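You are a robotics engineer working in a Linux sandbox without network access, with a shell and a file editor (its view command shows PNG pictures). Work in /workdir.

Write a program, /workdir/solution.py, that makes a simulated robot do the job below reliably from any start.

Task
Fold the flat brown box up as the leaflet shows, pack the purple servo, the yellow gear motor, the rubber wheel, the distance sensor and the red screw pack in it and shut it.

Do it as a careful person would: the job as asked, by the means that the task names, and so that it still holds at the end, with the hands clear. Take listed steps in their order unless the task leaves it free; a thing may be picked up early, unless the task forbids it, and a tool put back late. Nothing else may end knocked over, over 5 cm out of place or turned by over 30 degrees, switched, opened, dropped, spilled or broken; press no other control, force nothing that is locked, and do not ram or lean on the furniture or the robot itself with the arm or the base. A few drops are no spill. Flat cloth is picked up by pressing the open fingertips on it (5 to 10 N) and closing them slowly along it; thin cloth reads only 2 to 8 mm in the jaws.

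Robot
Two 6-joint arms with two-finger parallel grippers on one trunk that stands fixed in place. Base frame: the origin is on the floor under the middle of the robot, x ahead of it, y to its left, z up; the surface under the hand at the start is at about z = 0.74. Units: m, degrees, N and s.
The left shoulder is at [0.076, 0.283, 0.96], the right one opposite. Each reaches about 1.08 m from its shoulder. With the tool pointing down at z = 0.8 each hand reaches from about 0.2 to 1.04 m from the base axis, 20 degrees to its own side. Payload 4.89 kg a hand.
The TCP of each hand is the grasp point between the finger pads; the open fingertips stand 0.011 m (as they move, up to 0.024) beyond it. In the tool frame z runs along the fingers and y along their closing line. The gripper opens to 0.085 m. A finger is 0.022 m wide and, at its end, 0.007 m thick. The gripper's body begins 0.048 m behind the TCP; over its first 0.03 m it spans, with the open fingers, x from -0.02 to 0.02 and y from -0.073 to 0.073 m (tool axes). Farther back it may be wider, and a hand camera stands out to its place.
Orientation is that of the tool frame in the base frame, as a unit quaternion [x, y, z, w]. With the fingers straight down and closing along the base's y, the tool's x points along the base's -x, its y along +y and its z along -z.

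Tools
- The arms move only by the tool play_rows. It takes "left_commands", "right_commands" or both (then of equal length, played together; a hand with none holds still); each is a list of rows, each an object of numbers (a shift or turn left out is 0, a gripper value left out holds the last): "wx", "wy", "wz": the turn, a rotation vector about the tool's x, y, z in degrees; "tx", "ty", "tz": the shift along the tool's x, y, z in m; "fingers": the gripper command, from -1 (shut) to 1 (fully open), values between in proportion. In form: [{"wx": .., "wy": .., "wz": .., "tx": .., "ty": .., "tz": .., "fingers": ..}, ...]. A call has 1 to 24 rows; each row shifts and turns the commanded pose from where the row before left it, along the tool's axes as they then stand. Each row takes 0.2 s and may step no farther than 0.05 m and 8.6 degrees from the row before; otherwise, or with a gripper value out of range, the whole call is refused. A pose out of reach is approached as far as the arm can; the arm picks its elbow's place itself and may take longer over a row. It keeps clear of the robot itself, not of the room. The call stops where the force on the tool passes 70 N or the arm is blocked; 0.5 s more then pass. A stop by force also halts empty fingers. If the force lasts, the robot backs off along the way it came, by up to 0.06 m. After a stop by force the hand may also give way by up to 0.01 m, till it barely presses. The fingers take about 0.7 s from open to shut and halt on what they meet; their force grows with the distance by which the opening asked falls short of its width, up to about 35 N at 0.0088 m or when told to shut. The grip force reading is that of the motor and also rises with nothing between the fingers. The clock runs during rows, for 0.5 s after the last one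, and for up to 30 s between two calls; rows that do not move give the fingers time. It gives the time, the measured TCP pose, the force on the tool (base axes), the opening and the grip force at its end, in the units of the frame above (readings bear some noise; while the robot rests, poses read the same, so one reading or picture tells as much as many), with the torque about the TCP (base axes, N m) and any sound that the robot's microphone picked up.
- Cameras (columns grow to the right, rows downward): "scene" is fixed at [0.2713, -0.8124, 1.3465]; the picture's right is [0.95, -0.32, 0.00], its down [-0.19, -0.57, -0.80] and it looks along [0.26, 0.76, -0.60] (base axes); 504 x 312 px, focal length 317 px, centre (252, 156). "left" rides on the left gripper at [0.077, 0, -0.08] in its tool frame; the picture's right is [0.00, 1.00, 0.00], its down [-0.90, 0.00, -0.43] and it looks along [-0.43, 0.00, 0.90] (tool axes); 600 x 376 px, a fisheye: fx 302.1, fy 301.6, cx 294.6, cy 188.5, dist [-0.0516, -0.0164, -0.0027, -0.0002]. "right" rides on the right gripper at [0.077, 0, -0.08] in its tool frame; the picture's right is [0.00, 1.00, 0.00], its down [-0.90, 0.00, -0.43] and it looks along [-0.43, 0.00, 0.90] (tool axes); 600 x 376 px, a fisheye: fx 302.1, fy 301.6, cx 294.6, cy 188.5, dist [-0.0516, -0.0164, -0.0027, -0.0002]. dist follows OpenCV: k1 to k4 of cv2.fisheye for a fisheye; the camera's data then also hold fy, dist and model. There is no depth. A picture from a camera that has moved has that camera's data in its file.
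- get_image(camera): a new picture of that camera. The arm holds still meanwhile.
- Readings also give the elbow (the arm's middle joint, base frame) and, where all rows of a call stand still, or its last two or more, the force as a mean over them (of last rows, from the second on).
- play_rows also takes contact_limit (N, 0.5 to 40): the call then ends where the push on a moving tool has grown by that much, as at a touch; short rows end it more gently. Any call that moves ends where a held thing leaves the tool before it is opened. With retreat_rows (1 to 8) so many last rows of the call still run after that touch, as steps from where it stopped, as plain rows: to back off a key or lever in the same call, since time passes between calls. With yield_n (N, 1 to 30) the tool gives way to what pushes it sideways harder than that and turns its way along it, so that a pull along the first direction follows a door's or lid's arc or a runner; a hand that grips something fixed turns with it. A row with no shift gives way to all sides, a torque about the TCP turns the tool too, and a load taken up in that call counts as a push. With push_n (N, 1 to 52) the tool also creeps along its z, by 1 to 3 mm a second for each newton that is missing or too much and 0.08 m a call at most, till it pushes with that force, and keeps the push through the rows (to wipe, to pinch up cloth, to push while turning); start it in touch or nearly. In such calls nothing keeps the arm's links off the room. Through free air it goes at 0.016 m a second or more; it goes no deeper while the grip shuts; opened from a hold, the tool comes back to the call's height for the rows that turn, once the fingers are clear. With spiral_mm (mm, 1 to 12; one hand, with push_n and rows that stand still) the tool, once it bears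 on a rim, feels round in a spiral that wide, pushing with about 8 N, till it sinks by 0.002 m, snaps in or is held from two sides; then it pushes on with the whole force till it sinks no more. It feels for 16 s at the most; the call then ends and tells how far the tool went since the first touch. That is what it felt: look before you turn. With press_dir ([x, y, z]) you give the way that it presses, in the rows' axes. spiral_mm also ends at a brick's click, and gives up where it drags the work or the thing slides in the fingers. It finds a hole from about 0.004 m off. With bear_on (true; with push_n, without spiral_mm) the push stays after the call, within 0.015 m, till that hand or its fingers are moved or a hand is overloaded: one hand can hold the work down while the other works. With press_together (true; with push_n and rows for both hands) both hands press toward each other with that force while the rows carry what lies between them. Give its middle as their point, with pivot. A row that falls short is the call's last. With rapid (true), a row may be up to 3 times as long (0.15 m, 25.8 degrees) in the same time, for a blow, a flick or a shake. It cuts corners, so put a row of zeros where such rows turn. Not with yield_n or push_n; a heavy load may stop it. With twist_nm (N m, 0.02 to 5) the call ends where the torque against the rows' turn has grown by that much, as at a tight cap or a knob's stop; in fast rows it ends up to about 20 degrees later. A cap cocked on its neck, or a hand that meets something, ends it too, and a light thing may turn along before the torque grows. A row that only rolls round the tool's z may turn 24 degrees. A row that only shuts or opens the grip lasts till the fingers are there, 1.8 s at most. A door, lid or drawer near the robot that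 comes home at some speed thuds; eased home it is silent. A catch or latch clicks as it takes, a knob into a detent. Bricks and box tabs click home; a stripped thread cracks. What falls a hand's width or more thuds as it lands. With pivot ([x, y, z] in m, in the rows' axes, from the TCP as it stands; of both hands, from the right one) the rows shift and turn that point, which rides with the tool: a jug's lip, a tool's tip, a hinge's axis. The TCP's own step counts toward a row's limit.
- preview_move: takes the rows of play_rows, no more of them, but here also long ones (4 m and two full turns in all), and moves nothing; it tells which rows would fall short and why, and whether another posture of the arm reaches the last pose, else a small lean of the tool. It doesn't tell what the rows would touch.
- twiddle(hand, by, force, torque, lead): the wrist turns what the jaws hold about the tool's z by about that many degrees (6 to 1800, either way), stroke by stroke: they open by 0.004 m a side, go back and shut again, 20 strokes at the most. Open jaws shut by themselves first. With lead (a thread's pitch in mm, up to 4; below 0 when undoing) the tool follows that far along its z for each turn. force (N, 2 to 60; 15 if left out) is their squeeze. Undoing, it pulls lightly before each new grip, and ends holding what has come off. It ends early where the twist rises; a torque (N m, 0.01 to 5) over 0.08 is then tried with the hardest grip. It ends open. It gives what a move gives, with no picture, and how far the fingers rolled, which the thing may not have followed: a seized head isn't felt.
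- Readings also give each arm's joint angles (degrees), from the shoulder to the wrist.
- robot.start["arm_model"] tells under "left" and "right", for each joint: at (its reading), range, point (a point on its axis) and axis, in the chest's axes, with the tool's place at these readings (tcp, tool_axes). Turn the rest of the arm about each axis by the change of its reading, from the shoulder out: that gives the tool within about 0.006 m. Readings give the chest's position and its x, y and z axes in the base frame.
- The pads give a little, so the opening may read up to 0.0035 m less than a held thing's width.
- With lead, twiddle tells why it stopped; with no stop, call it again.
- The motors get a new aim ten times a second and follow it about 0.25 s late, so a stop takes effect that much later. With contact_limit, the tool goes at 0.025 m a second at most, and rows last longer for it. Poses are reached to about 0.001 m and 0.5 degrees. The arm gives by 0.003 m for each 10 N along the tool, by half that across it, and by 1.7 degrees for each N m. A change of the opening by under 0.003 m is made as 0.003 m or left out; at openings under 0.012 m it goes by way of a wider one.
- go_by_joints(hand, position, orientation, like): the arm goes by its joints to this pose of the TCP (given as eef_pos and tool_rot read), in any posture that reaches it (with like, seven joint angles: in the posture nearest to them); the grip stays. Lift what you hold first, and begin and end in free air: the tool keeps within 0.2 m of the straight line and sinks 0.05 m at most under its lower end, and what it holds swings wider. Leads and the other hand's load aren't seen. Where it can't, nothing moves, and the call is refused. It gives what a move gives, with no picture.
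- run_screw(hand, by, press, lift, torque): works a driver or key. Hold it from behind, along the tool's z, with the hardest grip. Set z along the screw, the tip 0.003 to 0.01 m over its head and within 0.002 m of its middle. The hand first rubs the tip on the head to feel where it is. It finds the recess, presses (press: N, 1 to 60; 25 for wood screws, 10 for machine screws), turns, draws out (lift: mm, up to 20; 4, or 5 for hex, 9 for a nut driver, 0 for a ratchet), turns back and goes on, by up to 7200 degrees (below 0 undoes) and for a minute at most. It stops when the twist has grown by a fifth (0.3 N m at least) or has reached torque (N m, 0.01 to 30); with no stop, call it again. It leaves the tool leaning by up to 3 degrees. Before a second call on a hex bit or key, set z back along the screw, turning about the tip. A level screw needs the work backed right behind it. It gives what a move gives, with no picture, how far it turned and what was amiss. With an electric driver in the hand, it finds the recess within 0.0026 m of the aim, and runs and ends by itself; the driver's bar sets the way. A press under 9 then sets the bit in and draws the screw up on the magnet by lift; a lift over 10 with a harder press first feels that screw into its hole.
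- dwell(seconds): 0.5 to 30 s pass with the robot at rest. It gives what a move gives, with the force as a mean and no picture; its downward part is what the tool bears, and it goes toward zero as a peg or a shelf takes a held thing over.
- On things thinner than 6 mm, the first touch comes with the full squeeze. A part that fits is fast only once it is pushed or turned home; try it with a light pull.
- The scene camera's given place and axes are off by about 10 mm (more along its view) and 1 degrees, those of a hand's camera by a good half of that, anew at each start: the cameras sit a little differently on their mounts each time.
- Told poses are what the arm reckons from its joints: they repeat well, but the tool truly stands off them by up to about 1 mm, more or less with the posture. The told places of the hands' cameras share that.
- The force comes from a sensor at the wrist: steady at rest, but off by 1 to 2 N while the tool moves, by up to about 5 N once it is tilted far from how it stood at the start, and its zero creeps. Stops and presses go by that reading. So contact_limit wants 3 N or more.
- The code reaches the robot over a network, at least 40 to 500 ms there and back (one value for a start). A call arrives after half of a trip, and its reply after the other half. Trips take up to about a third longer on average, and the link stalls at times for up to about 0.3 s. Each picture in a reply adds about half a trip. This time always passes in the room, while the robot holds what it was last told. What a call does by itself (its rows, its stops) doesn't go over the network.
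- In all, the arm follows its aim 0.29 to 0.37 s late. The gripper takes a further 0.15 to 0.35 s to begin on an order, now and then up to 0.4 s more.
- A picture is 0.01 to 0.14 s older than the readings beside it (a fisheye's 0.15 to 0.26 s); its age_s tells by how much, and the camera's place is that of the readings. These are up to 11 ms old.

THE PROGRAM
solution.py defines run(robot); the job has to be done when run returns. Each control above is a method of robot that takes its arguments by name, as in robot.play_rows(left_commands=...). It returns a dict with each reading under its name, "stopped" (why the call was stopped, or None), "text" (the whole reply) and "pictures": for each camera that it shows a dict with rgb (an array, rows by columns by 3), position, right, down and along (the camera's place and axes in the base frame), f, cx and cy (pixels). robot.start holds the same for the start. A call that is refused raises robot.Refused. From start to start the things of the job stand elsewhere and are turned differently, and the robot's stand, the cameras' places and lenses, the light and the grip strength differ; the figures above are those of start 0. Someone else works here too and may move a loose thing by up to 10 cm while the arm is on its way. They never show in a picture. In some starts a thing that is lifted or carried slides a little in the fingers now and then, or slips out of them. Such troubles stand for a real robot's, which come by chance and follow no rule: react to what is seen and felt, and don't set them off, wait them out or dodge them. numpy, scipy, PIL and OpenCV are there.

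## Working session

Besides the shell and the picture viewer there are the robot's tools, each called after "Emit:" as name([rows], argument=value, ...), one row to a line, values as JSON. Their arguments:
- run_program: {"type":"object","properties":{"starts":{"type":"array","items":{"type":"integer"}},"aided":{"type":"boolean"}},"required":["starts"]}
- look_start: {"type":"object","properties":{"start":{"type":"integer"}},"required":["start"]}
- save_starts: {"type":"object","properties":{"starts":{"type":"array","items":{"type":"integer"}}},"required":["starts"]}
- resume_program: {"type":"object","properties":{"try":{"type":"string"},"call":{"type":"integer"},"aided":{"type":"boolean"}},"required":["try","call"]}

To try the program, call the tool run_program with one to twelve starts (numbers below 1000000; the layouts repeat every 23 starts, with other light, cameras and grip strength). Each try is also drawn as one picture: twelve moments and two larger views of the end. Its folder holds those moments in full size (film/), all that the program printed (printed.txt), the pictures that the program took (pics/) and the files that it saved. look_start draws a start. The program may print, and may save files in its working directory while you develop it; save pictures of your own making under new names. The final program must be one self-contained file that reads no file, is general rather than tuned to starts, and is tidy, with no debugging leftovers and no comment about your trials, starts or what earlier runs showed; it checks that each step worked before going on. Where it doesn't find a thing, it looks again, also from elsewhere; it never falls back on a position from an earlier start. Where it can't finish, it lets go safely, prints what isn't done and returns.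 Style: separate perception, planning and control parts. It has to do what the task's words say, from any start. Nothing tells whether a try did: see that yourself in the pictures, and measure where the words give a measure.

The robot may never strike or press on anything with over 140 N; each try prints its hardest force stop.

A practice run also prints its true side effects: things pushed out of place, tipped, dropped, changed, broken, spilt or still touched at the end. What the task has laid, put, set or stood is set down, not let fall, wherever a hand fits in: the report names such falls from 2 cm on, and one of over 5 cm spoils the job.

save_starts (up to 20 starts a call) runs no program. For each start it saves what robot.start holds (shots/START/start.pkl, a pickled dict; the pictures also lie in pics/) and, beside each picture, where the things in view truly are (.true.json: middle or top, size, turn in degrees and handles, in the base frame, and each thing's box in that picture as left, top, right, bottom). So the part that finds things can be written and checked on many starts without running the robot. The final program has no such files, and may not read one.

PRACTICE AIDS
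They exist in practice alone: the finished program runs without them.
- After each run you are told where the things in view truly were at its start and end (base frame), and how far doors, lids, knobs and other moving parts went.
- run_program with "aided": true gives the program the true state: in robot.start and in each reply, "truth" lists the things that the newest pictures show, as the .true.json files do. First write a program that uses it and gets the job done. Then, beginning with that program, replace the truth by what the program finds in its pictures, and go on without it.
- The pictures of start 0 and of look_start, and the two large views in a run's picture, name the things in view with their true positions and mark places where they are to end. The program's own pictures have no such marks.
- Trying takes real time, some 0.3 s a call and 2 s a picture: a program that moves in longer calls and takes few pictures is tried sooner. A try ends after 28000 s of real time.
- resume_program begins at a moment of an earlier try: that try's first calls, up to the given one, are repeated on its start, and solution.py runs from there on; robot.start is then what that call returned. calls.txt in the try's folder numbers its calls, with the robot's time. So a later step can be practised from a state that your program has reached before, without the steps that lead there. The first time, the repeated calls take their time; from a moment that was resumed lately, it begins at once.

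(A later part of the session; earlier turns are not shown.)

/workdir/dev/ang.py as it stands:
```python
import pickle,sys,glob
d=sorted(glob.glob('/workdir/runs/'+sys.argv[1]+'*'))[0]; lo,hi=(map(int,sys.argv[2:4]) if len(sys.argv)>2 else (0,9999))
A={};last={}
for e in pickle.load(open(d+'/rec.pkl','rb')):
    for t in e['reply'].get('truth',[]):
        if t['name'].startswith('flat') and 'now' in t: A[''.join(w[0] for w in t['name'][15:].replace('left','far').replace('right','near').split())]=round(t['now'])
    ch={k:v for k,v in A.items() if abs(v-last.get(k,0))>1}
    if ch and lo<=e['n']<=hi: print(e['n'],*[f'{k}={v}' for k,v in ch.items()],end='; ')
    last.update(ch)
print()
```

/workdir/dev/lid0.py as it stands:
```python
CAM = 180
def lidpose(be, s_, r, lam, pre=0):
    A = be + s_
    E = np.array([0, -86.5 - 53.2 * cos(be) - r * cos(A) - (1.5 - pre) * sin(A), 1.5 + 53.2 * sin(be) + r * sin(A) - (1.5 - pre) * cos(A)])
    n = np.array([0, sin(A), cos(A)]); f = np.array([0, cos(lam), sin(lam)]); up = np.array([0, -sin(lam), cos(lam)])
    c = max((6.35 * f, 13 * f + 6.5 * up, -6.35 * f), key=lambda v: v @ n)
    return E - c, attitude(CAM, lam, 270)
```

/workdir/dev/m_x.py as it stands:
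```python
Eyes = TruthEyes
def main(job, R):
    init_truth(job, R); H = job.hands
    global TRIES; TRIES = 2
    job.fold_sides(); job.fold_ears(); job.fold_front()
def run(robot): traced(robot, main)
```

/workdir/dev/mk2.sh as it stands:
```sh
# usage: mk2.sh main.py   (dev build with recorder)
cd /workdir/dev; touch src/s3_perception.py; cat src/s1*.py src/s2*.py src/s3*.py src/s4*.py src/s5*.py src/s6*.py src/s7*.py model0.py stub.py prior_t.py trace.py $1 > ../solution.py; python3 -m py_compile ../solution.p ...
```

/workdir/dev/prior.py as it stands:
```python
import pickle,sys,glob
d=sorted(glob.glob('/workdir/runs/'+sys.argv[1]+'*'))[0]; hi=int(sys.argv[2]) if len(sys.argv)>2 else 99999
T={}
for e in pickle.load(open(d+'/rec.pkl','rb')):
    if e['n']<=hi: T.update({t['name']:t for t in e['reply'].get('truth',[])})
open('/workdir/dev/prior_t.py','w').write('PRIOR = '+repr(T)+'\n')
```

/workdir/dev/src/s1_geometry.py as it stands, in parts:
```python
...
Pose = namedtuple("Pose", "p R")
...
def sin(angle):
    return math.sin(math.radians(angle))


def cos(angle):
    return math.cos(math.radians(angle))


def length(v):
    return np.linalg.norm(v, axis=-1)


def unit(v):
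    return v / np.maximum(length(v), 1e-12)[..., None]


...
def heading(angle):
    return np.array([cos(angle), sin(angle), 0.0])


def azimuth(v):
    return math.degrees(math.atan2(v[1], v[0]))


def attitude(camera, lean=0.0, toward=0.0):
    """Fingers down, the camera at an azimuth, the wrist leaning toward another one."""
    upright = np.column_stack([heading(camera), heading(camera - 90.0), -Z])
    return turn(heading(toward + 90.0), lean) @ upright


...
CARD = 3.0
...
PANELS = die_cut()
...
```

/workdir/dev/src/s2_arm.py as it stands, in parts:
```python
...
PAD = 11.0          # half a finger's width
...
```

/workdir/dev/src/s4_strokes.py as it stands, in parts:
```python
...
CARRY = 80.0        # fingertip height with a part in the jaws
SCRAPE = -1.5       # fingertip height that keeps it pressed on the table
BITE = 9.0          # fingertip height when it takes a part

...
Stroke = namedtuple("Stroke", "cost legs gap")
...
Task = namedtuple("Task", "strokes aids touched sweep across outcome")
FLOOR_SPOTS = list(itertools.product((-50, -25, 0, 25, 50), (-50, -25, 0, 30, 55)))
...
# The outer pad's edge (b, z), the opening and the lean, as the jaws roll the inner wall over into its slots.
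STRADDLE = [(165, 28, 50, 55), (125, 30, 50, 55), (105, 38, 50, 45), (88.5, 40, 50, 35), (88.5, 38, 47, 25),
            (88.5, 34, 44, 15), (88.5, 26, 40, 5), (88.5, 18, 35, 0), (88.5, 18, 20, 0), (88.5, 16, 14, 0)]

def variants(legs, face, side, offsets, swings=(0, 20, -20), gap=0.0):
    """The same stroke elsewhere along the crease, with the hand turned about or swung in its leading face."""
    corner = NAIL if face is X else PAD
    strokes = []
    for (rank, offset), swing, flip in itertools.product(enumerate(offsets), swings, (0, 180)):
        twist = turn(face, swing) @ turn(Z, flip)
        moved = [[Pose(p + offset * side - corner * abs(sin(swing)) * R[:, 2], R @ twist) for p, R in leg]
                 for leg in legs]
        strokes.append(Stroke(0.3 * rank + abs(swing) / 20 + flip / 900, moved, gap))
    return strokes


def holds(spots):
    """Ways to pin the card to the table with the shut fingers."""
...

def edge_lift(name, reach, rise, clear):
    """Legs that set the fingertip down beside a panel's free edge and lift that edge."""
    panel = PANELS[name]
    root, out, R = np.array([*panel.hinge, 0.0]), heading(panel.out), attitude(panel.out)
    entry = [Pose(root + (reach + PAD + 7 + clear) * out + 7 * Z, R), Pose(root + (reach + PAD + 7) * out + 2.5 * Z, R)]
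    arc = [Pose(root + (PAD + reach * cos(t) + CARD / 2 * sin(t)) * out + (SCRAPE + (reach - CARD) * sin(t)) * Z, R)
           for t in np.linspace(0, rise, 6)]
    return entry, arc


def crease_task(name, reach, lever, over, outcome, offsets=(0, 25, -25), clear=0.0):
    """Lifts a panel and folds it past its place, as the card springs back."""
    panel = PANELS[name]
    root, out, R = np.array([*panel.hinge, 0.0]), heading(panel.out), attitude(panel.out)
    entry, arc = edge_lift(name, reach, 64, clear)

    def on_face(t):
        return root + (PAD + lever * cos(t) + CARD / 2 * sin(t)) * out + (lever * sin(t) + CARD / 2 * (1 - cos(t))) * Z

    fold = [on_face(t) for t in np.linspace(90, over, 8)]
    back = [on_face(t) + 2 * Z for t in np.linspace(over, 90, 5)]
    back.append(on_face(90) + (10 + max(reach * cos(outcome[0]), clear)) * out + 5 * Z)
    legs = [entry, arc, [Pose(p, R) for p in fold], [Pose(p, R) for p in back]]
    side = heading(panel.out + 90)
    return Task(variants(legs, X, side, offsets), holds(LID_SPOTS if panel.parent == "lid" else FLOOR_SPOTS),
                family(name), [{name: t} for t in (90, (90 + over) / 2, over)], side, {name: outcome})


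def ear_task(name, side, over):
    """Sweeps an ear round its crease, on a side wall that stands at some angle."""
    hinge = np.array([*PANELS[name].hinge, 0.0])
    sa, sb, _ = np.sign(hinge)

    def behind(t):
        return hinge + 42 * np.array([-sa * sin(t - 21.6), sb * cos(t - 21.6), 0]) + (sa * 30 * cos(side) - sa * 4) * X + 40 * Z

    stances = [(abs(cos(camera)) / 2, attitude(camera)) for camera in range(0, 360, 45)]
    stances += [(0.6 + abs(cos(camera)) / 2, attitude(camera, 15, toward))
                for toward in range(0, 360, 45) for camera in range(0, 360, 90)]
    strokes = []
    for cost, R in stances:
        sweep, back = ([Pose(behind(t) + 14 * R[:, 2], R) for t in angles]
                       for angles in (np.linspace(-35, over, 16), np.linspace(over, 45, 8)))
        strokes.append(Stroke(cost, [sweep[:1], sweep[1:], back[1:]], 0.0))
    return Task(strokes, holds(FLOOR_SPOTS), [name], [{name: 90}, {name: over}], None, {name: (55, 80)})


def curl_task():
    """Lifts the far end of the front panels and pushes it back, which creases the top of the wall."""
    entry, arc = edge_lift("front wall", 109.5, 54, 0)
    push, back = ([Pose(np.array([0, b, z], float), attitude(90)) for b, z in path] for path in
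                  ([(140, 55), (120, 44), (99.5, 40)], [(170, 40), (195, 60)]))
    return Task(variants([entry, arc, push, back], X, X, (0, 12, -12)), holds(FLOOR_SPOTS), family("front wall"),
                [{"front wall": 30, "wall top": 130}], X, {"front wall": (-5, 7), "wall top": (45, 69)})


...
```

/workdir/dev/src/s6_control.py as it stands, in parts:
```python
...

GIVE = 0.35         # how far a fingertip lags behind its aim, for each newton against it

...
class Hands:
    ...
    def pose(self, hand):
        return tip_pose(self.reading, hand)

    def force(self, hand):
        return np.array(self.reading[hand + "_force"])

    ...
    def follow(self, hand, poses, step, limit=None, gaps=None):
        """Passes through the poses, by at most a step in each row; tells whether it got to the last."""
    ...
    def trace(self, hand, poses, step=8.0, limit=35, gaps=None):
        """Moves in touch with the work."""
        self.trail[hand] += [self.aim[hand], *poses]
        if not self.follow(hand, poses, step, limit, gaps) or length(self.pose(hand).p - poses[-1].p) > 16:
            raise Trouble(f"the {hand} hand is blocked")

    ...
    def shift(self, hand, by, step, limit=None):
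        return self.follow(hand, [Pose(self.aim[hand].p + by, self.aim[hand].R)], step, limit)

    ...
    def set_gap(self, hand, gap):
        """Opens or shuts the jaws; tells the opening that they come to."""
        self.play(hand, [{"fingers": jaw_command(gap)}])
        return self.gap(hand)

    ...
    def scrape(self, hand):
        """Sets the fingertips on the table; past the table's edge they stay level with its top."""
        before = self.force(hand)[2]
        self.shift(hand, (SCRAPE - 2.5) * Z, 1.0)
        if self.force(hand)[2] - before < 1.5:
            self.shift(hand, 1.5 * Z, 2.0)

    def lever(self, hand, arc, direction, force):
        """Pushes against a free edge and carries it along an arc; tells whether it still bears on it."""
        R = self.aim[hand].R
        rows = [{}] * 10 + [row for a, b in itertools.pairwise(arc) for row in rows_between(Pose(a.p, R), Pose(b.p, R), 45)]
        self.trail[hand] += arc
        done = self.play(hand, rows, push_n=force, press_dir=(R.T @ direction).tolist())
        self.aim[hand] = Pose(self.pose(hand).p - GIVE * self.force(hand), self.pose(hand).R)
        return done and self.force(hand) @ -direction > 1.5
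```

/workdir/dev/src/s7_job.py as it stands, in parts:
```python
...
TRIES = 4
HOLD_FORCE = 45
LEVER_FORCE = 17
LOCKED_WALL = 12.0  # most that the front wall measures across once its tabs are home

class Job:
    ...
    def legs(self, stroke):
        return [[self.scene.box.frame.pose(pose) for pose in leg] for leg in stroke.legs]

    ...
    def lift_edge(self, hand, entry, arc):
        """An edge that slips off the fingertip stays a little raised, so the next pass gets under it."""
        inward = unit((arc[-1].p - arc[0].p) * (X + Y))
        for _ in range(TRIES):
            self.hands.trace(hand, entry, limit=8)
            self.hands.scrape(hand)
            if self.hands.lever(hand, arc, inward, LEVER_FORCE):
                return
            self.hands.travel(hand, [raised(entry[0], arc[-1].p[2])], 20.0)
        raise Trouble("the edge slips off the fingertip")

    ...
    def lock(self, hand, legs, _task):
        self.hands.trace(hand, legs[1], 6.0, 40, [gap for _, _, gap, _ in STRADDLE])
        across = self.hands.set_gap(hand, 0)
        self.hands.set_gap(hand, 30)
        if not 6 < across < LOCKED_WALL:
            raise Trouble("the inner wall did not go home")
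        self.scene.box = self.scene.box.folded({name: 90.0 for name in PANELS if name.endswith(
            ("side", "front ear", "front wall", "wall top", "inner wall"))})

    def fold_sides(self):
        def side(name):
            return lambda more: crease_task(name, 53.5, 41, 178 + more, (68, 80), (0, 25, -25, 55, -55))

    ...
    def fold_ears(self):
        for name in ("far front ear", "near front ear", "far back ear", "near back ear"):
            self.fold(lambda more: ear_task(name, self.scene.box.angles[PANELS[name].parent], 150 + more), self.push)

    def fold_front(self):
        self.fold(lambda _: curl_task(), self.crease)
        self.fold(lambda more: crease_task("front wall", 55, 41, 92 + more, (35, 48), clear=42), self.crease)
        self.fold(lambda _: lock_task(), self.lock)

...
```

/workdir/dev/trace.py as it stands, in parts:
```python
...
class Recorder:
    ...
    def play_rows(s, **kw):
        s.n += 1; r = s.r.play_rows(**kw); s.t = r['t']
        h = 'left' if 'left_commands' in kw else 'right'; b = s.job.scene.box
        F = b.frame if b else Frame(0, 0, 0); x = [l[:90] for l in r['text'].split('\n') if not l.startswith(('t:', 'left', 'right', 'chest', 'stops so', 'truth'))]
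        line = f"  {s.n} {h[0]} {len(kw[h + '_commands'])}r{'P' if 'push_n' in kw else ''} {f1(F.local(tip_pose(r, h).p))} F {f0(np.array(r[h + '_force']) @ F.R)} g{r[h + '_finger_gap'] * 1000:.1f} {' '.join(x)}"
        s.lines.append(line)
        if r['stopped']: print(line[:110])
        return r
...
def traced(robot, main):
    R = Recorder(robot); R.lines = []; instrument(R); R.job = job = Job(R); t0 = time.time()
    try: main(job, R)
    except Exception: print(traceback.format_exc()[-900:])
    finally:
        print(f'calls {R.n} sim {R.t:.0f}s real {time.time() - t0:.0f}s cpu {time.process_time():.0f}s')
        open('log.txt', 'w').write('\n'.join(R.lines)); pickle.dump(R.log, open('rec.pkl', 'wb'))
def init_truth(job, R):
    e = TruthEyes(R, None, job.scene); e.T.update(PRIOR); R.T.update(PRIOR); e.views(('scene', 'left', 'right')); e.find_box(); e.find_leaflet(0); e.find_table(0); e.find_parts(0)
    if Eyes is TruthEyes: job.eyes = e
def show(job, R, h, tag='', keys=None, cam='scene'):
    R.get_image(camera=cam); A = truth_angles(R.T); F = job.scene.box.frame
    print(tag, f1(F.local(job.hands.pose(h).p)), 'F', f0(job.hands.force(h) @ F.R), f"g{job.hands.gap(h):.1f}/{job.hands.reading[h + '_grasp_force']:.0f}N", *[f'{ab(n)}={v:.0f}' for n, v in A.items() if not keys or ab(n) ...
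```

Emit:
resume_program(try="039_start0", call=34, aided=true)

```text
start 0: the program ran to its end; ended at 364 s after 164 calls; force stops 0; side effects: none; picture: runs/042_start0/film.png
truly, at the start (base frame, m): flat brown box middle [0.423, -0.108, 0.741], turned 172.0 degrees; purple servo middle [0.495, 0.162, 0.75], turned 114.0 degrees; flat brown box inside top [0.423, -0.11, 0.743], turned 172.0 degrees; yellow gear motor middle [0.727, 0.214, 0.749], turned 131.0 degrees; rubber wheel middle [0.597, 0.21, 0.749], turned 67.0 degrees; distance sensor middle [0.707, 0.032, 0.749], turned -121.0 degrees; red screw pack middle [0.629, -0.004, 0.749], turned 67.0 degrees; box leaflet middle [0.817, -0.257, 0.873], turned -87.0 degrees; flat brown box left back ear middle [0.519, -0.235, 0.741], turned to 0.0 degrees (shut 90.0, open 0.0); flat brown box left side middle [0.535, -0.124, 0.741], turned to -0.0 degrees (shut 90.0, open 0.0); flat brown box left lid wing middle [0.494, -0.345, 0.741], turned to 0.0 degrees (shut 90.0, open 0.0); flat brown box left front ear middle [0.551, -0.013, 0.741], turned to -0.0 degrees (shut 90.0, open 0.0); flat brown box back wall middle [0.407, -0.221, 0.741], turned to -0.0 degrees (shut 90.0, open 0.0); flat brown box lid middle [0.392, -0.327, 0.741], turned to 0.0 degrees (shut 90.0, open 0.0); flat brown box inner wall middle [0.447, 0.063, 0.741], turned to -0.0 degrees (shut 90.0, open 0.0); flat brown box lid flap middle [0.378, -0.43, 0.741], turned to 0.0 degrees (shut 90.0, open 0.0)
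truly, at the end (base frame, m): flat brown box middle [0.428, -0.109, 0.741], turned 173.0 degrees; purple servo middle [0.495, 0.162, 0.75], turned 114.0 degrees; flat brown box inside top [0.427, -0.111, 0.743], turned 173.0 degrees; yellow gear motor middle [0.727, 0.214, 0.749], turned 131.0 degrees; rubber wheel middle [0.597, 0.21, 0.749], turned 67.0 degrees; distance sensor middle [0.707, 0.032, 0.749], turned -121.0 degrees; red screw pack middle [0.629, -0.004, 0.749], turned 67.0 degrees; flat brown box left back ear middle [0.522, -0.228, 0.766], turned to -38.9 degrees (shut 90.0, open 0.0); flat brown box left side middle [0.517, -0.12, 0.768], turned to 82.8 degrees (shut 90.0, open 0.0); flat brown box left front ear middle [0.499, -0.029, 0.771], turned to 79.4 degrees (shut 90.0, open 0.0); flat brown box left lid wing middle [0.501, -0.345, 0.742], turned to 0.0 degrees (shut 90.0, open 0.0); box leaflet middle [0.817, -0.257, 0.873], turned -87.0 degrees; flat brown box inner wall middle [0.449, 0.062, 0.742], turned to -0.0 degrees (shut 90.0, open 0.0); flat brown box wall top middle [0.445, 0.033, 0.742], turned to 0.0 degrees (shut 90.0, open 0.0); flat brown box back wall middle [0.413, -0.221, 0.742], turned to 0.1 degrees (shut 90.0, open 0.0); flat brown box front wall middle [0.442, 0.003, 0.742], turned to 0.0 degrees (shut 90.0, open 0.0)
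truly, parts that move: flat brown box left back ear turns from 90 (shut) to 0 (open) degrees: 0 at the start, -78.8 to 0.1 on the way, -38.9 at the end; flat brown box left side turns from 90 (shut) to 0 (open) degrees: -0 at the start, -0 to 161.6 on the way, 82.8 at the end; flat brown box left lid wing turns from 90 (shut) to 0 (open) degrees: 0 at the start, 0 to 0 on the way, 0 at the end; flat brown box left front ear turns from 90 (shut) to 0 (open) degrees: -0 at the start, -78.9 to 153.9 on the way, 79.4 at the end; flat brown box back wall turns from 90 (shut) to 0 (open) degrees: -0 at the start, -0 to 0.2 on the way, 0.1 at the end; flat brown box lid turns from 90 (shut) to 0 (open) degrees: 0 at the start, -0.1 to 0 on the way, -0.1 at the end; flat brown box inner wall turns from 90 (shut) to 0 (open) degrees: -0 at the start, -0 to -0 on the way, -0 at the end; flat brown box lid flap turns from 90 (shut) to 0 (open) degrees: 0 at the start, 0 to 0 on the way, 0 at the end
#17 slip
#22 TROUBLE the left hand is blocked
#56 163s fs=88 @423,-108,-8.0
#70 slip
#83 211s ns=82 @425,-109,-7.9
  93 l 6r 122.1,106.9,44.0 F -0,0,0 g0.0 stopped in row 4 (left hand): the force on the tool changed by as muc
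#93 TROUBLE the left hand is blocked
#122 281s ffe=79 @427,-109,-7.1
  132 l 6r -125.4,106.1,43.1 F -1,0,1 g0.0 stopped in row 4 (left hand): the force on the tool changed by as m
#132 TROUBLE the left hand is blocked
  153 l 6r -125.5,106.4,43.2 F -1,0,2 g0.0 stopped in row 4 (left hand): the force on the tool changed by as m
#153 TROUBLE the left hand is blocked
#164 TROUBLE the left hand is blocked
Traceback (most recent call last):
  File "solution.py", line 1238, in traced
    try: main(job, R)
         ~~~~^^^^^^^^
  File "solution.py", line 1253, in main
    job.fold_sides(); job.fold_ears(); job.fold_front()
                      ~~~~~~~~~~~~~^^
  File "solution.py", line 1038, in fold_ears
    self.fold(lambda more: ear_task(name, self.scene.box.angles[PANELS[name].parent], 150 + more), self.push)
    ~~~~~~~~~^^^^^^^^^^^^^^^^^^^^^^^^^^^^^^^^^^^^^^^^^^^^^^^^^^^^^^^^^^^^^^^^^^^^^^^^^^^^^^^^^^^^^^^^^^^^^^^^
  File "solution.py", line 991, in fold
    self.persist(step)
    ~~~~~~~~~~~~^^^^^^
  File "solution.py", line 911, in persist
    raise Trouble(reason)
<run_path>.Trouble: the left hand is blocked

calls 164 sim 364s real 298s cpu 6s
```

```bash
cd /workdir/dev; python3 ang.py 042; sed -n '1,/#122/p' ../runs/042_start0/log.txt | cut -c1-130 | grep -v " F -\?[01],-\?[01],-\?[01] " | head -60; grep -A2 "rP" ../runs/042_start0/log.txt | grep -A1 "15rP" | cut -c1-100
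```

```text
27 fs=82 fbe=-36 ffe=-36; 54 fs=88 fbe=-39 ffe=-40; 81 ns=82 nbe=-37 nfe=-37; 96 fs=83 ffe=-31; 120 ffe=79; 156 nfe=-35; 
 plan fs l at 158,0,7 z0.0,0.0,-1.0 aid -50,0 z0.3,0.3,-0.9
  12 r 10rP -49.3,0.4,6.9 F -4,-3,44 g0.0 
  16 l 5r 158.0,0.4,0.4 F -2,1,3 g0.0 
#17 slip
  20 l 5r 158.2,-0.6,0.3 F 0,0,4 g0.0 
  21 l 15rP 122.2,0.3,41.9 F 3,0,-2 g0.0 
  22 l 11r 60.7,-0.4,20.9 F 4,4,30 g0.0 
#22 TROUBLE the left hand is blocked
 plan fs l at 158,0,7 z0.0,0.0,-1.0 aid -50,0 z0.3,0.3,-0.9
  45 r 10rP -49.4,0.8,6.8 F -4,-3,44 g0.0 
  49 l 11r 59.4,0.2,15.2 F 3,6,30 g0.0 
#56 163s fs=88 @423,-108,-8.0
 plan ns r at -158,0,7 z0.0,0.0,-1.0 aid 25,30 z-0.3,-0.3,-0.9
  64 l 10rP 25.8,30.3,7.1 F -10,5,44 g0.0 
#70 slip
  75 r 15rP -122.3,0.2,44.1 F -4,1,-2 g0.0 
  76 r 11r -56.1,1.0,14.9 F -5,-2,24 g0.0 
#83 211s ns=82 @425,-109,-7.9
 plan ffe l at 122,106,26 z0.0,0.0,-1.0 aid 0,0 z0.3,0.3,-0.9
  91 r 10rP 0.1,-0.4,6.7 F -5,-3,46 g0.0 
#93 TROUBLE the left hand is blocked
 plan ffe l at 125,106,26 z0.0,0.0,-1.0 aid 0,0 z0.3,0.3,-0.9
  112 r 10rP 0.3,0.7,6.9 F -5,-2,44 g0.0 
  115 l 16r 58.8,53.6,26.6 F -2,0,-1 g0.0 
#122 281s ffe=79 @427,-109,-7.1
  17 l 15rP 126.2,-0.2,44.4 F 0,0,-0 g0.0 
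#17 slip
--
  21 l 15rP 122.2,0.3,41.9 F 3,0,-2 g0.0 
  22 l 11r 60.7,-0.4,20.9 F 4,4,30 g0.0 
--
  70 r 15rP -121.8,-0.6,45.0 F -0,-0,-0 g0.0 
#70 slip
--
  75 r 15rP -122.3,0.2,44.1 F -4,1,-2 g0.0 
  76 r 11r -56.1,1.0,14.9 F -5,-2,24 g0.0 
```

```bash
cd /workdir/dev; cat e18.py; grep -n "def flift" -A22 exp.py lid0.py e19.py | head -60; cut -c1-160 ../runs/032_start0/printed.txt | head -40
```

```text
def run(robot):
    s = Lab(robot)
    for k in HANDS: s.H.set_gap(k, 0)
    def test(h, hinge, out, L, R, Ns, **kw):
        for N in Ns:
            ok = s.flift(h, hinge, out, L, R, N, **kw)
            s.pic(h, 'at')
            s.path(h, [s.aim(h) + heading(out) * 45], step=15, rest=1); s.H.aim[h] = s.H.pose(h)
            s.refit(h) if False else None
            if ok: break
    s.hold('right', (-45, -25), attitude(270, 22, 235), 45); s.refit()
    test('left', (86.5, -10), 0, 53.5, attitude(0), (7, 10, 13, 16, 20))
    s.go('left', [60, 160, 130], attitude(90))
    s.hold('right', (30, -30), attitude(270, 22, 290), 45); s.refit()
    test('left', (-86.5, -10), 180, 53.5, attitude(180), (24, 20, 16, 13))
    s.go('left', [-60, 160, 130], attitude(90))
    s.free('right'); s.go('right', [0, -400, 130], attitude(270))
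    s.hold('left', (-10, -190), attitude(90, 25, 90), 45); s.refit()
    test('right', (82.5, -225), 0, 43.5, attitude(180), (7, 10, 13, 16, 20)); s.refit()
    test('right', (0, -302.7), 270, 45.3, attitude(270), (10, 13, 16, 20)); s.refit()
exp.py:114:    def flift(s, h, hinge, out, L, R, N, dz=-1.5, first=50, n=5, still=8):
exp.py-115-        o = heading(out); c = np.array([*hinge, 11 * abs(R[2, 0]) + 6.35 * abs(R[2, 1])])
exp.py-116-        edge = lambda t: c + o * (11 + L * cos(t) + 1.5 * sin(t)) + Z * (dz + (L - 3) * sin(t))
exp.py-117-        s.go(h, c + o * (L + 17) + Z * 6, R, top=40 if s.aim(h)[2] < 45 and np.linalg.norm(s.aim(h) - c) < L + 60 else 130)
exp.py-118-        s.path(h, [c + o * (L + 16) + Z * 2.5], step=4); s.path(h, [c + o * (L + 16) + Z * dz], step=1.1)
exp.py-119-        H = s.H; Rw = H.aim[h].R; rows = [{}] * still; last = edge(0)
exp.py-120-        for t in np.linspace(0, first, n + 1)[1:]:
exp.py-121-            d = Rw.T @ s.F.R @ (edge(t) - last) / 1000; last = edge(t)
exp.py-122-            rows.append(dict(tx=float(d[0]), ty=float(d[1]), tz=float(d[2])))
exp.py-123-        H.play(h, rows, push_n=N, press_dir=[float(v) for v in Rw.T @ s.F.R @ -o])
exp.py-124-        H.aim[h] = H.pose(h)
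exp.py-125-        p = s.tip(h) - c
exp.py-126-        print(f'N={N} out {p @ o:.1f} (exp {(edge(first) - c) @ o:.1f}) z {p[2]:.1f} F {f1(s.force(h))}', H.reading['stopped'] or '')
exp.py-127-        return np.linalg.norm(s.force(h)) > 2.5
exp.py-128-    def fold2(s, h, hinge, out, L, R, final, lever=41, N=17, only=None):
exp.py-129-        o = heading(out); c = np.array([*hinge, 11 * abs(R[2, 0]) + 6.35 * abs(R[2, 1])]); first = 50
exp.py-130-        for k in range(3):
exp.py-131-            if s.flift(h, hinge, out, L, R, N): break
exp.py-132-            s.path(h, [s.aim(h) + o * 45], step=15, rest=1); s.H.aim[h] = s.H.pose(h)
exp.py-133-        else: raise Trouble
exp.py-134-        a = s.H.aim[h]; s.H.aim[h] = Pose(a.p - s.H.force(h) * 0.35, a.R)
exp.py-135-        z0 = s.aim(h)[2] - c[2]
exp.py-136-        pts = [c + o * (10.8 + (L - 3) * cos(t) + 1.5 * sin(t)) + Z * (z0 + (lever + 1.5 - z0) * (t - first) / (90 - first)) for t in np.linspace(first, 90, 6)[1:-1]]
hold r -45.4,-25.6,5.8 F -6.2,-2.2,45.9
frame 423.2,-108.2,-8.0 5
N=7 out 47.8 (exp 46.5) z 37.3 F 0.1,-0.1,-0.5 
   at 
N=10 out 49.3 (exp 46.5) z 37.2 F 0.1,-0.1,-0.8 
   at ls=2
N=13 out 49.4 (exp 46.5) z 36.2 F 4.2,0.7,-2.0 
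   at ls=45
hold r 30.0,-29.2,5.8 F -9.1,-1.7,43.6
frame 423.6,-108.0,-7.8 5
N=24 out 42.6 (exp 46.5) z 38.7 F -9.2,3.1,2.8 
   at rs=48 ls=18
hold l -8.9,-189.8,7.2 F -10.8,9.9,44.8
frame 428.6,-109.4,-8.3 4
N=7 out 42.4 (exp 40.1) z 30.0 F -0.0,0.1,-0.7 
   at rs=19 ls=18
N=10 out 44.8 (exp 40.1) z 29.2 F 6.5,-0.9,-0.6 
   at llw=41 rs=19 ls=18
frame 428.6,-109.6,-8.3 4
N=10 out 44.2 (exp 41.3) z 30.2 F -0.6,-0.3,-0.6 
   at lf=5 llw=16 rs=19 ls=18
 r 1.1,-364.5,0.0 F 0.7,-0.2,4.2 stopped in row 2 (right hand): the force on the tool passed 
N=13 out 38.3 (exp 41.3) z 31.4 F 0.2,-3.7,-1.3 
   at lf=37 l=2 llw=16 rs=19 ls=18
frame 430.4,-102.4,-8.3 5
```

```bash
cd /workdir/dev; python3 ang.py 038; cat ../runs/038_start0/printed.txt | cut -c1-140 | head -50; grep -n "def ear" -A14 exp.py; grep -n "def fold(" -A16 exp.py; cut -c1-150 ../runs/016_start0/printed.txt | head -40
```

```text
53 fs=14; 82 fbe=-10 fs=75 ffe=-10; 102 ns=10; 133 nbe=-10 ns=75 nfe=-10; 162 nbe=-28 ns=82 nfe=-28; 190 nbe=-37 ns=87 nfe=-37; 209 fbe=-7 fs=58 ffe=74; 227 ns=84 nfe=78; 
#50 TROUBLE the edge slipped off the fingertip
#84 150s fs=75 @423,-108,-8.0
#98 TROUBLE the edge slipped off the fingertip
  127 r 24r -62.8,0.8,25.3 F -3,-1,5 g0.0 stopped in row 14 (right hand): the force on the tool changed by as much as was asked; the
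#127 TROUBLE the right hand is blocked
  156 r 24r -59.4,-0.0,23.2 F -3,1,3 g0.0 stopped in row 20 (right hand): the force on the tool changed by as much as was asked; the
#156 TROUBLE the right hand is blocked
#192 390s ns=87 @429,-110,-7.7
#211 425s ffe=74 @429,-110,-7.5
#229 459s nfe=78 @431,-111,-8.0
  240 r 7r 126.4,-106.3,42.4 F 1,-0,3 g0.0 stopped in row 4 (right hand): the force on the tool changed by as much as was asked; the 
#240 TROUBLE the right hand is blocked
  262 r 7r 126.1,-106.4,42.1 F 0,0,1 g0.0 stopped in row 4 (right hand): the force on the tool changed by as much as was asked; the 
#262 TROUBLE the right hand is blocked
  284 r 7r 125.0,-105.8,42.0 F 0,0,1 g0.0 stopped in row 4 (right hand): the force on the tool changed by as much as was asked; the 
#284 TROUBLE the right hand is blocked
  306 r 7r 126.7,-104.8,41.6 F 0,0,2 g0.0 stopped in row 4 (right hand): the force on the tool changed by as much as was asked; the 
#306 TROUBLE the right hand is blocked
#318 TROUBLE the right hand is blocked
Not done, as the right hand is blocked: fold the ears; lock the front wall; fold the wings, the flap and the back wall; pack the purple serv
calls 320 sim 656s real 635s cpu 17s
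62:    def ear(s, h, sa, sb, R, final=160, rho=42, z=20, top=130):
63-        c = np.array([sa * 90, sb * 83.3, z])
64-        at = lambda e: c + rho * np.array([-sa * sin(e - 21.6), sb * cos(e - 21.6), 0])
65-        s.go(h, at(-35), R, top)
66-        s.path(h, [at(e) for e in np.linspace(-35, final, 16)[1:]], step=9, rest=2, tag='ear')
67-        s.pic(h, 'max')
68-        s.path(h, [at(e) for e in np.linspace(final, 55, 8)[1:]], step=14)
69-        s.pic(h, 'free')
70-    def refit(s, cam='scene'):
71-        r = s.robot.get_image(camera=cam)
72-        M = {'left side': (86.5, 0), 'right side': (-86.5, 0), 'front wall': (0, 86.5), 'back wall': (0, -86.5)}
73-        P, Q = [], []
74-        for t in r['truth']:
75-            if t['name'] == 'flat brown box': P.append((0, 0)); Q.append(t['centre'][:2]); yaw = t['yaw']
76-            if t['name'][15:] in M: P.append(M[t['name'][15:]]); Q.append(t['pivot'][:2])
41:    def fold(s, h, hinge, out, L, R, final, pre=6.5, first=50, tries=4, lever=41, n=13, step=2.5):
42-        """hinge: point on hinge line (a,b); out: azimuth of panel direction"""
43-        o = heading(out); c = np.array([*hinge, 11 * abs(R[2, 0]) + 6.35 * abs(R[2, 1])]); 
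44-        def edge(t, pre, dz): return c + o * (10.5 + (L - pre) * cos(t) + 1.5 * sin(t)) + Z * (dz + (L - pre * 0.9) * sin(t))
45-        if s.aim(h)[2] > 10: s.go(h, c + o * (L + 17) + Z * 6, R)
46-        for k in range(tries):
47-            s.path(h, [c + o * (L + 15) + Z * 0.5], step=8)
48-            s.path(h, [c + o * (L + 10) + Z * 0.3, edge(0, pre, -2.5)], step=2.5, rest=1)
49-            s.path(h, [edge(t, pre if t < 25 else pre - (t - 25) * 0.12, -2.5) for t in np.linspace(0, first, n)[1:]], step=step, rest=2, tag='lift')
50-            if np.linalg.norm(s.force(h)) > 2.0: break
51-            s.path(h, [c + o * (L + 22) + Z * s.aim(h)[2], c + o * (L + 20) + Z * 6])
52-        else: return False
53-        z0 = s.aim(h)[2]
54-        pts = [c + o * (10.8 + (L - 3) * cos(t) + 1.5 * sin(t)) + Z * (z0 + (lever + 1.5 - z0) * (t - first) / (90 - first)) for t in np.linspace(first, 90, 6)[1:-1]]
55-        face = lambda t: c + o * (11 + lever * cos(t) + 1.5 * sin(t)) + Z * (1.5 + lever * sin(t) - 1.5 * cos(t))
56-        pts += [face(t) for t in np.linspace(90, final, 8)]
57-        s.path(h, pts, step=5, rest=2, tag='over')
hold r -45.4,-25.6,5.8 F -5.5,-1.8,45.8
lift l 133.5,-9.8,39.9 F 10.0,0.6,4.0
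over l 60.7,-10.4,22.3 F 3.7,1.4,13.3
   max ls=152 lbe=-48 lfe=-48
   free ls=81 lbe=-24 lfe=-24
GO STOPPED r 30.5,-29.7,6.8 F -1.7,-2.7,5.3 stops so far: 1, the hardest at 70 N stopped in row 11 (right hand): the force on the tool passed
GO OFF 30.0,-30.0,14.0 r 30.5,-29.7,6.8 F -1.7,-2.7,5.3 stops so far: 1, the hardest at 70 N stopped in row 11 (right hand): the force on the tool pas
hold r 30.6,-29.8,5.9 F -8.9,-1.8,44.7 stops so far: 1, the hardest at 70 N
lift l -134.5,-9.9,35.6 F -9.4,1.9,1.8 stops so far: 1, the hardest at 70 N
over l -59.4,-10.4,18.8 F -4.8,1.7,9.9 stops so far: 1, the hardest at 70 N
   max rs=156 ls=81 rbe=-60 lbe=-24 rfe=-61 lfe=-24
   free rs=82 ls=81 lbe=-24 rbe=-28 rfe=-28 lfe=-24
GO STOPPED r 0.2,-44.1,6.9 F -1.4,-2.0,4.4 stops so far: 2, the hardest at 70 N stopped in row 9 (right hand): the force on the tool passed 
GO OFF 0.0,-45.0,14.0 r 0.2,-44.1,6.9 F -1.4,-2.0,4.4 stops so far: 2, the hardest at 70 N stopped in row 9 (right hand): the force on the tool passed
hold r 0.3,-44.2,6.1 F -7.2,-1.4,44.6 stops so far: 2, the hardest at 70 N
frame 425.8,-109.4,-8.1 5
ear l -52.3,63.4,13.6 F 0.3,1.2,0.1 stops so far: 2, the hardest at 70 N
   max rfe=137 rs=81 ls=81 rbe=-28 lbe=-24
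   free rfe=71 ls=81 rbe=-28 lbe=-24 lfe=-24
ear l 54.2,62.7,14.0 F -1.4,1.3,0.8 stops so far: 2, the hardest at 70 N
   max lfe=140 ls=80 rs=81 rbe=-28 lbe=-24 rfe=71
   free lfe=75 rs=81 ls=79 rbe=-28 lbe=-24
    lfe=75 rs=81 ls=79 rbe=-28 lbe=-24
```

```bash
cd /workdir/dev
python3 - <<'EOF'
p='/workdir/dev/src/s4_strokes.py'; s=open(p).read()
a=s.index("STRADDLE = ["); b=s.index("def variants")
s=s[:a]+'''STRADDLE = [(150, 36, 85, 55), (125, 30, 85, 55), (105, 38, 85, 55), (88.5, 40, 85, 55), (88.5, 40, 58, 50),
            (88.5, 40, 53, 37), (88.5, 40, 48, 24), (88.5, 36, 43, 14), (88.5, 31, 37, 6), (88.5, 25, 28, 0),
            (88.5, 19, 18, 0), (88.5, 16, 14, 0)]


'''+s[b:]
a=s.index("def edge_lift"); b=s.index("def crease_task")
s=s[:a]+'''def edge_lift(name, reach, rise, clear):
    """Legs that set the fingertip down beside a panel's free edge and lift that edge, pressed against it."""
    panel = PANELS[name]
    root, out, R = np.array([*panel.hinge, 0.0]), heading(panel.out), attitude(panel.out)
    entry = [Pose(root + (reach + PAD + 7 + clear) * out + 7 * Z, R), Pose(root + (reach + PAD + 7) * out + 2.5 * Z, R)]
    arc = []
    for t in np.linspace(0, rise, 6):
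        radius = reach - np.interp(t, (25, 50), (PRELOAD, PRELOAD / 2))
        arc.append(Pose(root + (PAD + radius * cos(t) + CARD / 2 * sin(t)) * out + (SCRAPE + radius * sin(t)) * Z, R))
    return entry, arc


'''+s[b:]
s=s.replace("edge_lift(name, reach, 64, clear)","edge_lift(name, reach, 50, clear)")
s=s.replace("""    fold = [on_face(t) for t in np.linspace(90, over, 8)]
""","""    heights = np.linspace(arc[-1].p[2], on_face(90)[2], 6)[1:-1]
    fold = [root + (PAD + (reach - CARD) * cos(t) + CARD / 2 * sin(t)) * out + z * Z
            for t, z in zip((58, 66, 74, 82), heights)]
    fold += [on_face(t) for t in np.linspace(90, over, 8)]
""")
s=s.replace('edge_lift("front wall", 109.5, 54, 0)','edge_lift("front wall", 109.5, 45, 0)').replace("([(140, 55), (120, 44), (99.5, 40)]","([(165, 60), (140, 50), (120, 44), (99.5, 40)]")
s=s.replace("SCRAPE = -1.5       # fingertip height that keeps it pressed on the table\n","SCRAPE = -2.5       # fingertip height that keeps it pressed on the table\nPRELOAD = 6.5       # how far inside an edge the fingertip aims to lift it\n")
s=s.replace("(np.linspace(-35, over, 16), np.linspace(over, 45, 8))","(np.linspace(-60, over, 18), np.linspace(over, 45, 8))")
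open(p,'w').write(s)
p='/workdir/dev/src/s6_control.py'; s=open(p).read()
s=s.replace("GIVE = 0.35 ","GIVE = 0.42 ")
s=s.replace("length(self.pose(hand).p - poses[-1].p) > 16","length(self.pose(hand).p - poses[-1].p) > 20")
s=s.replace("            self.shift(hand, 1.5 * Z, 2.0)","            self.shift(hand, -SCRAPE * Z, 2.0)")
a=s.index("    def lever(")
s=s[:a]+'''    def lever(self, hand, arc):
        """Presses against a free edge and carries it along an arc; tells whether it still bears on it."""
        inward = unit((arc[-1].p - arc[0].p) * (X + Y))
        before = self.force(hand)
        self.shift(hand, (arc[0].p - self.aim[hand].p) * (X + Y), 3.0)
        missing = np.clip(PRELOAD - GIVE * (before - self.force(hand)) @ inward, -3, 4)
        self.trace(hand, [Pose(p + missing * inward, R) for p, R in arc], 20.0, None)
        return length(self.force(hand) - before * (X + Y)) > 2
'''
open(p,'w').write(s)
p='/workdir/dev/src/s7_job.py'; s=open(p).read()
s=s.replace("41, 178 + more, (68, 80)","42, 172 + more, (76, 82)")
s=s.replace("        inward = unit((arc[-1].p - arc[0].p) * (X + Y))\n","").replace("self.hands.lever(hand, arc, inward, LEVER_FORCE)","self.hands.lever(hand, arc)").replace("LEVER_FORCE = 17\n","")
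s=s.replace("parent], 150 + more)","parent], 142 + more)")
s=s.replace("self.hands.trace(hand, legs[1], 6.0, 40, [gap","self.hands.trace(hand, legs[1], 6.0, 45, [gap")
open(p,'w').write(s)
EOF
grep -n "def follow" -A16 src/s6_control.py | head -5; sh mk2.sh m_x.py
```

```text
56:    def follow(self, hand, poses, step, limit=None, gaps=None):
57-        """Passes through the poses, by at most a step in each row; tells whether it got to the last."""
58-        rows, last = [], self.aim[hand]
59-        for k, pose in enumerate(poses):
60-            leg = rows_between(last, pose, step) or [{} for _ in range(4 if gaps else 0)]
```

```bash
cd /workdir/dev; grep -rhoE "the held thing left the tool[^\"]{0,200}" ../runs/*/printed.txt ../runs/*/log.txt ../runs/*/calls.txt | sort | uniq -c | head; sed -i 's/x = \[l\[:90\]/x = [l[:260]/; s/if r\[.stopped.\]: print(line\[:110\])/if r["stopped"]: print(line[:60], r["stopped"][:70])/' trace.py
python3 - <<'EOF'
p='/workdir/dev/src/s6_control.py'; s=open(p).read()
s=s.replace("""        self.trace(hand, [Pose(p + missing * inward, R) for p, R in arc], 20.0, None)
""","""        self.trace(hand, [Pose(p + missing * inward, R) for p, R in [self.aim[hand], *arc[1:]]], 20.0, None)
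""")
open(p,'w').write(s)
EOF
sh mk2.sh m_x.py
```

```text
      1 the held thing left the tool; 
      1 the held thing left the tool; the comma
      1 the held thing left the tool; the commanded pose is now the 
```

Emit:
resume_program(try="039_start0", call=34, aided=true)

```text
start 0: the program ran to its end; ended at 423 s after 218 calls; force stops 0; side effects: none; picture: runs/043_start0/film.png
truly, at the start (base frame, m): flat brown box middle [0.423, -0.108, 0.741], turned 172.0 degrees; purple servo middle [0.495, 0.162, 0.75], turned 114.0 degrees; flat brown box inside top [0.423, -0.11, 0.743], turned 172.0 degrees; yellow gear motor middle [0.727, 0.214, 0.749], turned 131.0 degrees; rubber wheel middle [0.597, 0.21, 0.749], turned 67.0 degrees; distance sensor middle [0.707, 0.032, 0.749], turned -121.0 degrees; red screw pack middle [0.629, -0.004, 0.749], turned 67.0 degrees; box leaflet middle [0.817, -0.257, 0.873], turned -87.0 degrees; flat brown box left back ear middle [0.519, -0.235, 0.741], turned to 0.0 degrees (shut 90.0, open 0.0); flat brown box left side middle [0.535, -0.124, 0.741], turned to -0.0 degrees (shut 90.0, open 0.0); flat brown box left lid wing middle [0.494, -0.345, 0.741], turned to 0.0 degrees (shut 90.0, open 0.0); flat brown box left front ear middle [0.551, -0.013, 0.741], turned to -0.0 degrees (shut 90.0, open 0.0); flat brown box back wall middle [0.407, -0.221, 0.741], turned to -0.0 degrees (shut 90.0, open 0.0); flat brown box lid middle [0.392, -0.327, 0.741], turned to 0.0 degrees (shut 90.0, open 0.0); flat brown box inner wall middle [0.447, 0.063, 0.741], turned to -0.0 degrees (shut 90.0, open 0.0); flat brown box lid flap middle [0.378, -0.43, 0.741], turned to 0.0 degrees (shut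 90.0, open 0.0)
truly, at the end (base frame, m): flat brown box middle [0.43, -0.111, 0.741], turned 173.0 degrees; purple servo middle [0.495, 0.162, 0.75], turned 114.0 degrees; flat brown box inside top [0.43, -0.113, 0.743], turned 173.0 degrees; yellow gear motor middle [0.727, 0.214, 0.749], turned 131.0 degrees; rubber wheel middle [0.597, 0.21, 0.749], turned 67.0 degrees; distance sensor middle [0.707, 0.032, 0.749], turned -121.0 degrees; red screw pack middle [0.629, -0.004, 0.749], turned 67.0 degrees; flat brown box inner wall middle [0.445, 0.004, 0.812], turned to 3.0 degrees (shut 90.0, open 0.0); flat brown box left back ear middle [0.485, -0.212, 0.775], turned to 71.1 degrees (shut 90.0, open 0.0); flat brown box wall top middle [0.446, 0.01, 0.784], turned to 52.9 degrees (shut 90.0, open 0.0); flat brown box left front ear middle [0.509, -0.028, 0.775], turned to 71.8 degrees (shut 90.0, open 0.0); flat brown box left side middle [0.523, -0.123, 0.767], turned to 73.0 degrees (shut 90.0, open 0.0); flat brown box left lid wing middle [0.503, -0.347, 0.742], turned to 0.0 degrees (shut 90.0, open 0.0); box leaflet middle [0.817, -0.257, 0.873], turned -87.0 degrees; flat brown box front wall middle [0.443, -0.007, 0.761], turned to 46.6 degrees (shut 90.0, open 0.0); flat brown box back wall middle [0.416, -0.223, 0.742], turned to 0.1 degrees (shut 90.0, open 0.0)
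truly, parts that move: flat brown box left back ear turns from 90 (shut) to 0 (open) degrees: 0 at the start, -42.3 to 139.1 on the way, 71.1 at the end; flat brown box left side turns from 90 (shut) to 0 (open) degrees: -0 at the start, -0 to 151.9 on the way, 73 at the end; flat brown box left lid wing turns from 90 (shut) to 0 (open) degrees: 0 at the start, 0 to 0 on the way, 0 at the end; flat brown box left front ear turns from 90 (shut) to 0 (open) degrees: -0 at the start, -42.3 to 140.4 on the way, 71.8 at the end; flat brown box back wall turns from 90 (shut) to 0 (open) degrees: -0 at the start, -0 to 0.3 on the way, 0.1 at the end; flat brown box lid turns from 90 (shut) to 0 (open) degrees: 0 at the start, -0.2 to 0 on the way, -0.1 at the end; flat brown box inner wall turns from 90 (shut) to 0 (open) degrees: -0 at the start, -0 to 13.2 on the way, 3 at the end; flat brown box lid flap turns from 90 (shut) to 0 (open) degrees: 0 at the start, 0 to 0 on the way, 0 at the end
#26 90s fs=82 @423,-108,-8.0
#41 slip
#55 139s ns=82 @425,-110,-7.7
#73 170s ffe=72 @426,-110,-7.7
#91 199s nfe=72 @426,-110,-7.3
#110 233s fbe=71 @426,-110,-7.7
#128 265s nbe=71 @427,-111,-7.7
#151 309s fw=7 wt=66 @428,-111,-7.3
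#173 347s fw=47 @429,-111,-7.6
#185 TROUBLE the left arm refused a move: 45 is not a number from 0.5 to 40
#207 TROUBLE the left arm refused a move: 45 is not a number from 0.5 to 40
#218 TROUBLE the left arm refused a move: 45 is not a number from 0.5 to 40
Traceback (most recent call last):
  File "solution.py", line 1241, in traced
    try: main(job, R)
         ~~~~^^^^^^^^
  File "solution.py", line 1256, in main
    job.fold_sides(); job.fold_ears(); job.fold_front()
                                       ~~~~~~~~~~~~~~^^
  File "solution.py", line 1046, in fold_front
    self.fold(lambda _: lock_task(), self.lock)
    ~~~~~~~~~^^^^^^^^^^^^^^^^^^^^^^^^^^^^^^^^^^
  File "solution.py", line 995, in fold
    self.persist(step)
    ~~~~~~~~~~~~^^^^^^
  File "solution.py", line 915, in persist
    raise Trouble(reason)
<run_path>.Trouble: the left arm refused a move: 45 is not a number from 0.5 to 40

calls 218 sim 423s real 377s cpu 10s
```

```bash
cd /workdir/dev; python3 ang.py 043; sed -n '1,/#173/p' ../runs/043_start0/log.txt | cut -c1-130 | grep -v " F -\?[01],-\?[01],-\?[01] " | grep -v "10rP" | head -70
```

```text
24 fs=82 fbe=-34 ffe=-34; 53 ns=82 fbe=-32 nbe=-35 nfe=-35; 71 ffe=72; 89 nfe=72; 108 fs=76 fbe=71; 126 ns=77 nbe=71; 149 fw=7 wt=66 iw=4; 171 fs=73 fw=47 ns=74 wt=53; 
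 plan fs l at 158,0,7 z0.0,0.0,-1.0 aid -50,0 z0.3,0.3,-0.9
  16 l 6r 157.9,-0.6,0.4 F -0,0,6 g0.0 
  17 l 6r 150.5,-0.4,0.6 F 16,-2,3 g0.0 
  18 l 6r 134.9,0.0,38.9 F 9,-1,3 g0.0 
  19 l 13r 60.7,-0.0,22.1 F 6,4,28 g0.0 
#26 90s fs=82 @423,-108,-8.0
 plan ns r at -158,0,7 z0.0,0.0,-1.0 aid 50,0 z-0.4,0.0,-0.9
  40 r 6r -151.0,-0.4,-0.4 F -19,3,2 g0.0 
#41 slip
  46 r 6r -147.3,0.1,0.2 F -7,2,3 g0.0 
  47 r 7r -131.5,-1.0,36.1 F -12,-0,4 g0.0 
  48 r 13r -57.6,-0.3,16.8 F -6,-2,18 g0.0 
#55 139s ns=82 @425,-110,-7.7
 plan ffe l at 132,89,26 z0.0,0.0,-1.0 aid 0,-50 z0.3,0.3,-0.9
#73 170s ffe=72 @426,-110,-7.7
 plan nfe l at -132,89,26 z0.0,0.0,-1.0 aid 0,-50 z0.0,0.4,-0.9
#91 199s nfe=72 @426,-110,-7.3
  92 l 10r 0.7,54.8,129.9 F -1,2,-0 g0.0 
 plan fbe r at 132,-89,26 z0.0,0.0,-1.0 aid 0,55 z0.3,-0.3,-0.9
#110 233s fbe=71 @426,-110,-7.7
  111 l 15r -0.5,55.1,130.3 F -1,2,0 g0.0 
 plan nbe r at -132,-89,26 z0.0,0.0,-1.0 aid 0,55 z-0.3,-0.3,-0.9
  117 l 7r -0.2,55.1,13.7 F -0,2,0 g0.0 
#128 265s nbe=71 @427,-111,-7.7
 plan wt l at 0,214,7 z0.0,0.0,-1.0 aid 0,-50 z-0.4,0.0,-0.9
  141 l 6r 0.3,214.0,0.1 F -1,1,6 g0.0 
  142 l 6r 0.2,208.2,0.3 F -3,21,10 g0.0 
  143 l 7r 0.1,177.3,72.6 F -0,4,0 g0.0 
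  144 l 12r -0.1,100.1,41.1 F -0,2,2 g0.0 
#151 309s fw=7 wt=66 @428,-111,-7.3
 plan fw l at 0,202,7 z0.0,0.0,-1.0 aid 0,0 z-0.3,0.3,-0.9
  163 l 6r 1.1,159.8,0.0 F -3,2,7 g0.0 
  164 l 6r 1.7,151.5,0.4 F -2,16,9 g0.0 
  165 l 7r 1.8,133.3,36.7 F 0,3,-2 g0.0 
  166 l 13r 1.6,99.3,42.5 F -1,4,2 g0.0 
#173 347s fw=47 @429,-111,-7.6
```

```bash
cd /workdir/dev; python3 - <<'EOF'
p='/workdir/dev/src/s4_strokes.py'; s=open(p).read()
a=s.index("def ear_task"); b=s.index("def curl_task")
s=s[:a]+'''def ear_task(name, side, over):
    """Sweeps an ear round its crease; the fingertip pushes low, so as not to bend the side wall back."""
    sa, sb = np.sign(PANELS[name].hinge)
    root = np.array([sa * (86.5 + 18 * cos(side)), sb * 83.3, 19.0])
    away = azimuth((-0.6 * sa, 0.8 * sb))
    strokes = []
    for (lean, aside), camera in itertools.product(((18, 0), (18, 30), (18, -30), (8, 0), (18, 60), (18, -60)),
                                                   range(0, 360, 45)):
        R = attitude(away + camera, lean, away + aside)
        sweep, back = ([Pose(root + 42 * np.array([-sa * sin(t - 21.6), sb * cos(t - 21.6), 0]) + 6 * R[:, 2], R)
                        for t in angles] for angles in (np.linspace(-60, over, 18), np.linspace(over, 45, 8)))
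        cost = (18 - lean * cos(aside)) / 10 * (1 + abs(sin(camera))) + abs(sin(camera)) / 2
        strokes.append(Stroke(cost, [sweep[:1], sweep[1:], back[1:]], 0.0))
    return Task(strokes, holds(FLOOR_SPOTS), [name], [{name: 90}, {name: over}], None, {name: (55, 75)})


'''+s[b:]
s=s.replace("(120, 44), (99.5, 40)]","(120, 44), (104, 41)]")
open(p,'w').write(s)
p='/workdir/dev/src/s7_job.py'; s=open(p).read()
s=s.replace("6.0, 45, [gap","6.0, 40, [gap").replace("parent], 142 + more)","parent], 145 + more)")
open(p,'w').write(s)
EOF
cat > m_x.py <<'EOF'
Eyes = TruthEyes
def main(job, R):
    init_truth(job, R); H = job.hands
    def lock(hand, legs, task):
        gaps = [g for _, _, g, _ in STRADDLE]
        for k, pose in enumerate(legs[1]):
            H.trail[hand] += [pose]
            ok = H.follow(hand, [pose], 6.0, None, gaps[k:k + 2])
            show(job, R, hand, f'{k} {ok}', 'fw wt iw fs ns ffe nfe', 'scene')
        print(H.set_gap(hand, 0)); show(job, R, hand, 'shut', 'fw wt iw fs ns ffe nfe', 'right'); H.set_gap(hand, 30)
    global TRIES; TRIES = 2
    job.lock = lock
    job.fold_ears(); job.fold_front()
def run(robot): traced(robot, main)
EOF
python3 prior.py 039 35; sh mk2.sh m_x.py; cat allmock.sh; grep -n "" ../runs/043_start0/calls.txt | sed -n '86,92p'
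```

```text
export OMP_NUM_THREADS=1 OPENBLAS_NUM_THREADS=1; (timeout 570 python3 mock.py $1 0 1 3 4 5 6 7 8 9 10 2 > /tmp/a.txt 2>&1 &  timeout 570 python3 mock.py $1 11 12 13 14 15 16 17 19 20 21 22 18 > /tmp/b.txt 2>&1; wait); cat /tmp/a.txt /tmp/b.txt | sed 's/The box is folded, packed and shut./ OK/; s/the arms find no free way/noway/g; s/distance sensor/sen/g' | paste - - | tr -s ' \t' ' ' | cut -c1-260
86:86 138.6 s play_rows
87:87 138.6 s get_image
88:88 138.7 s get_image
89:89 138.8 s get_image
90:90 142.7 s play_rows
91:91 146.5 s play_rows
92:92 146.6 s get_image
```

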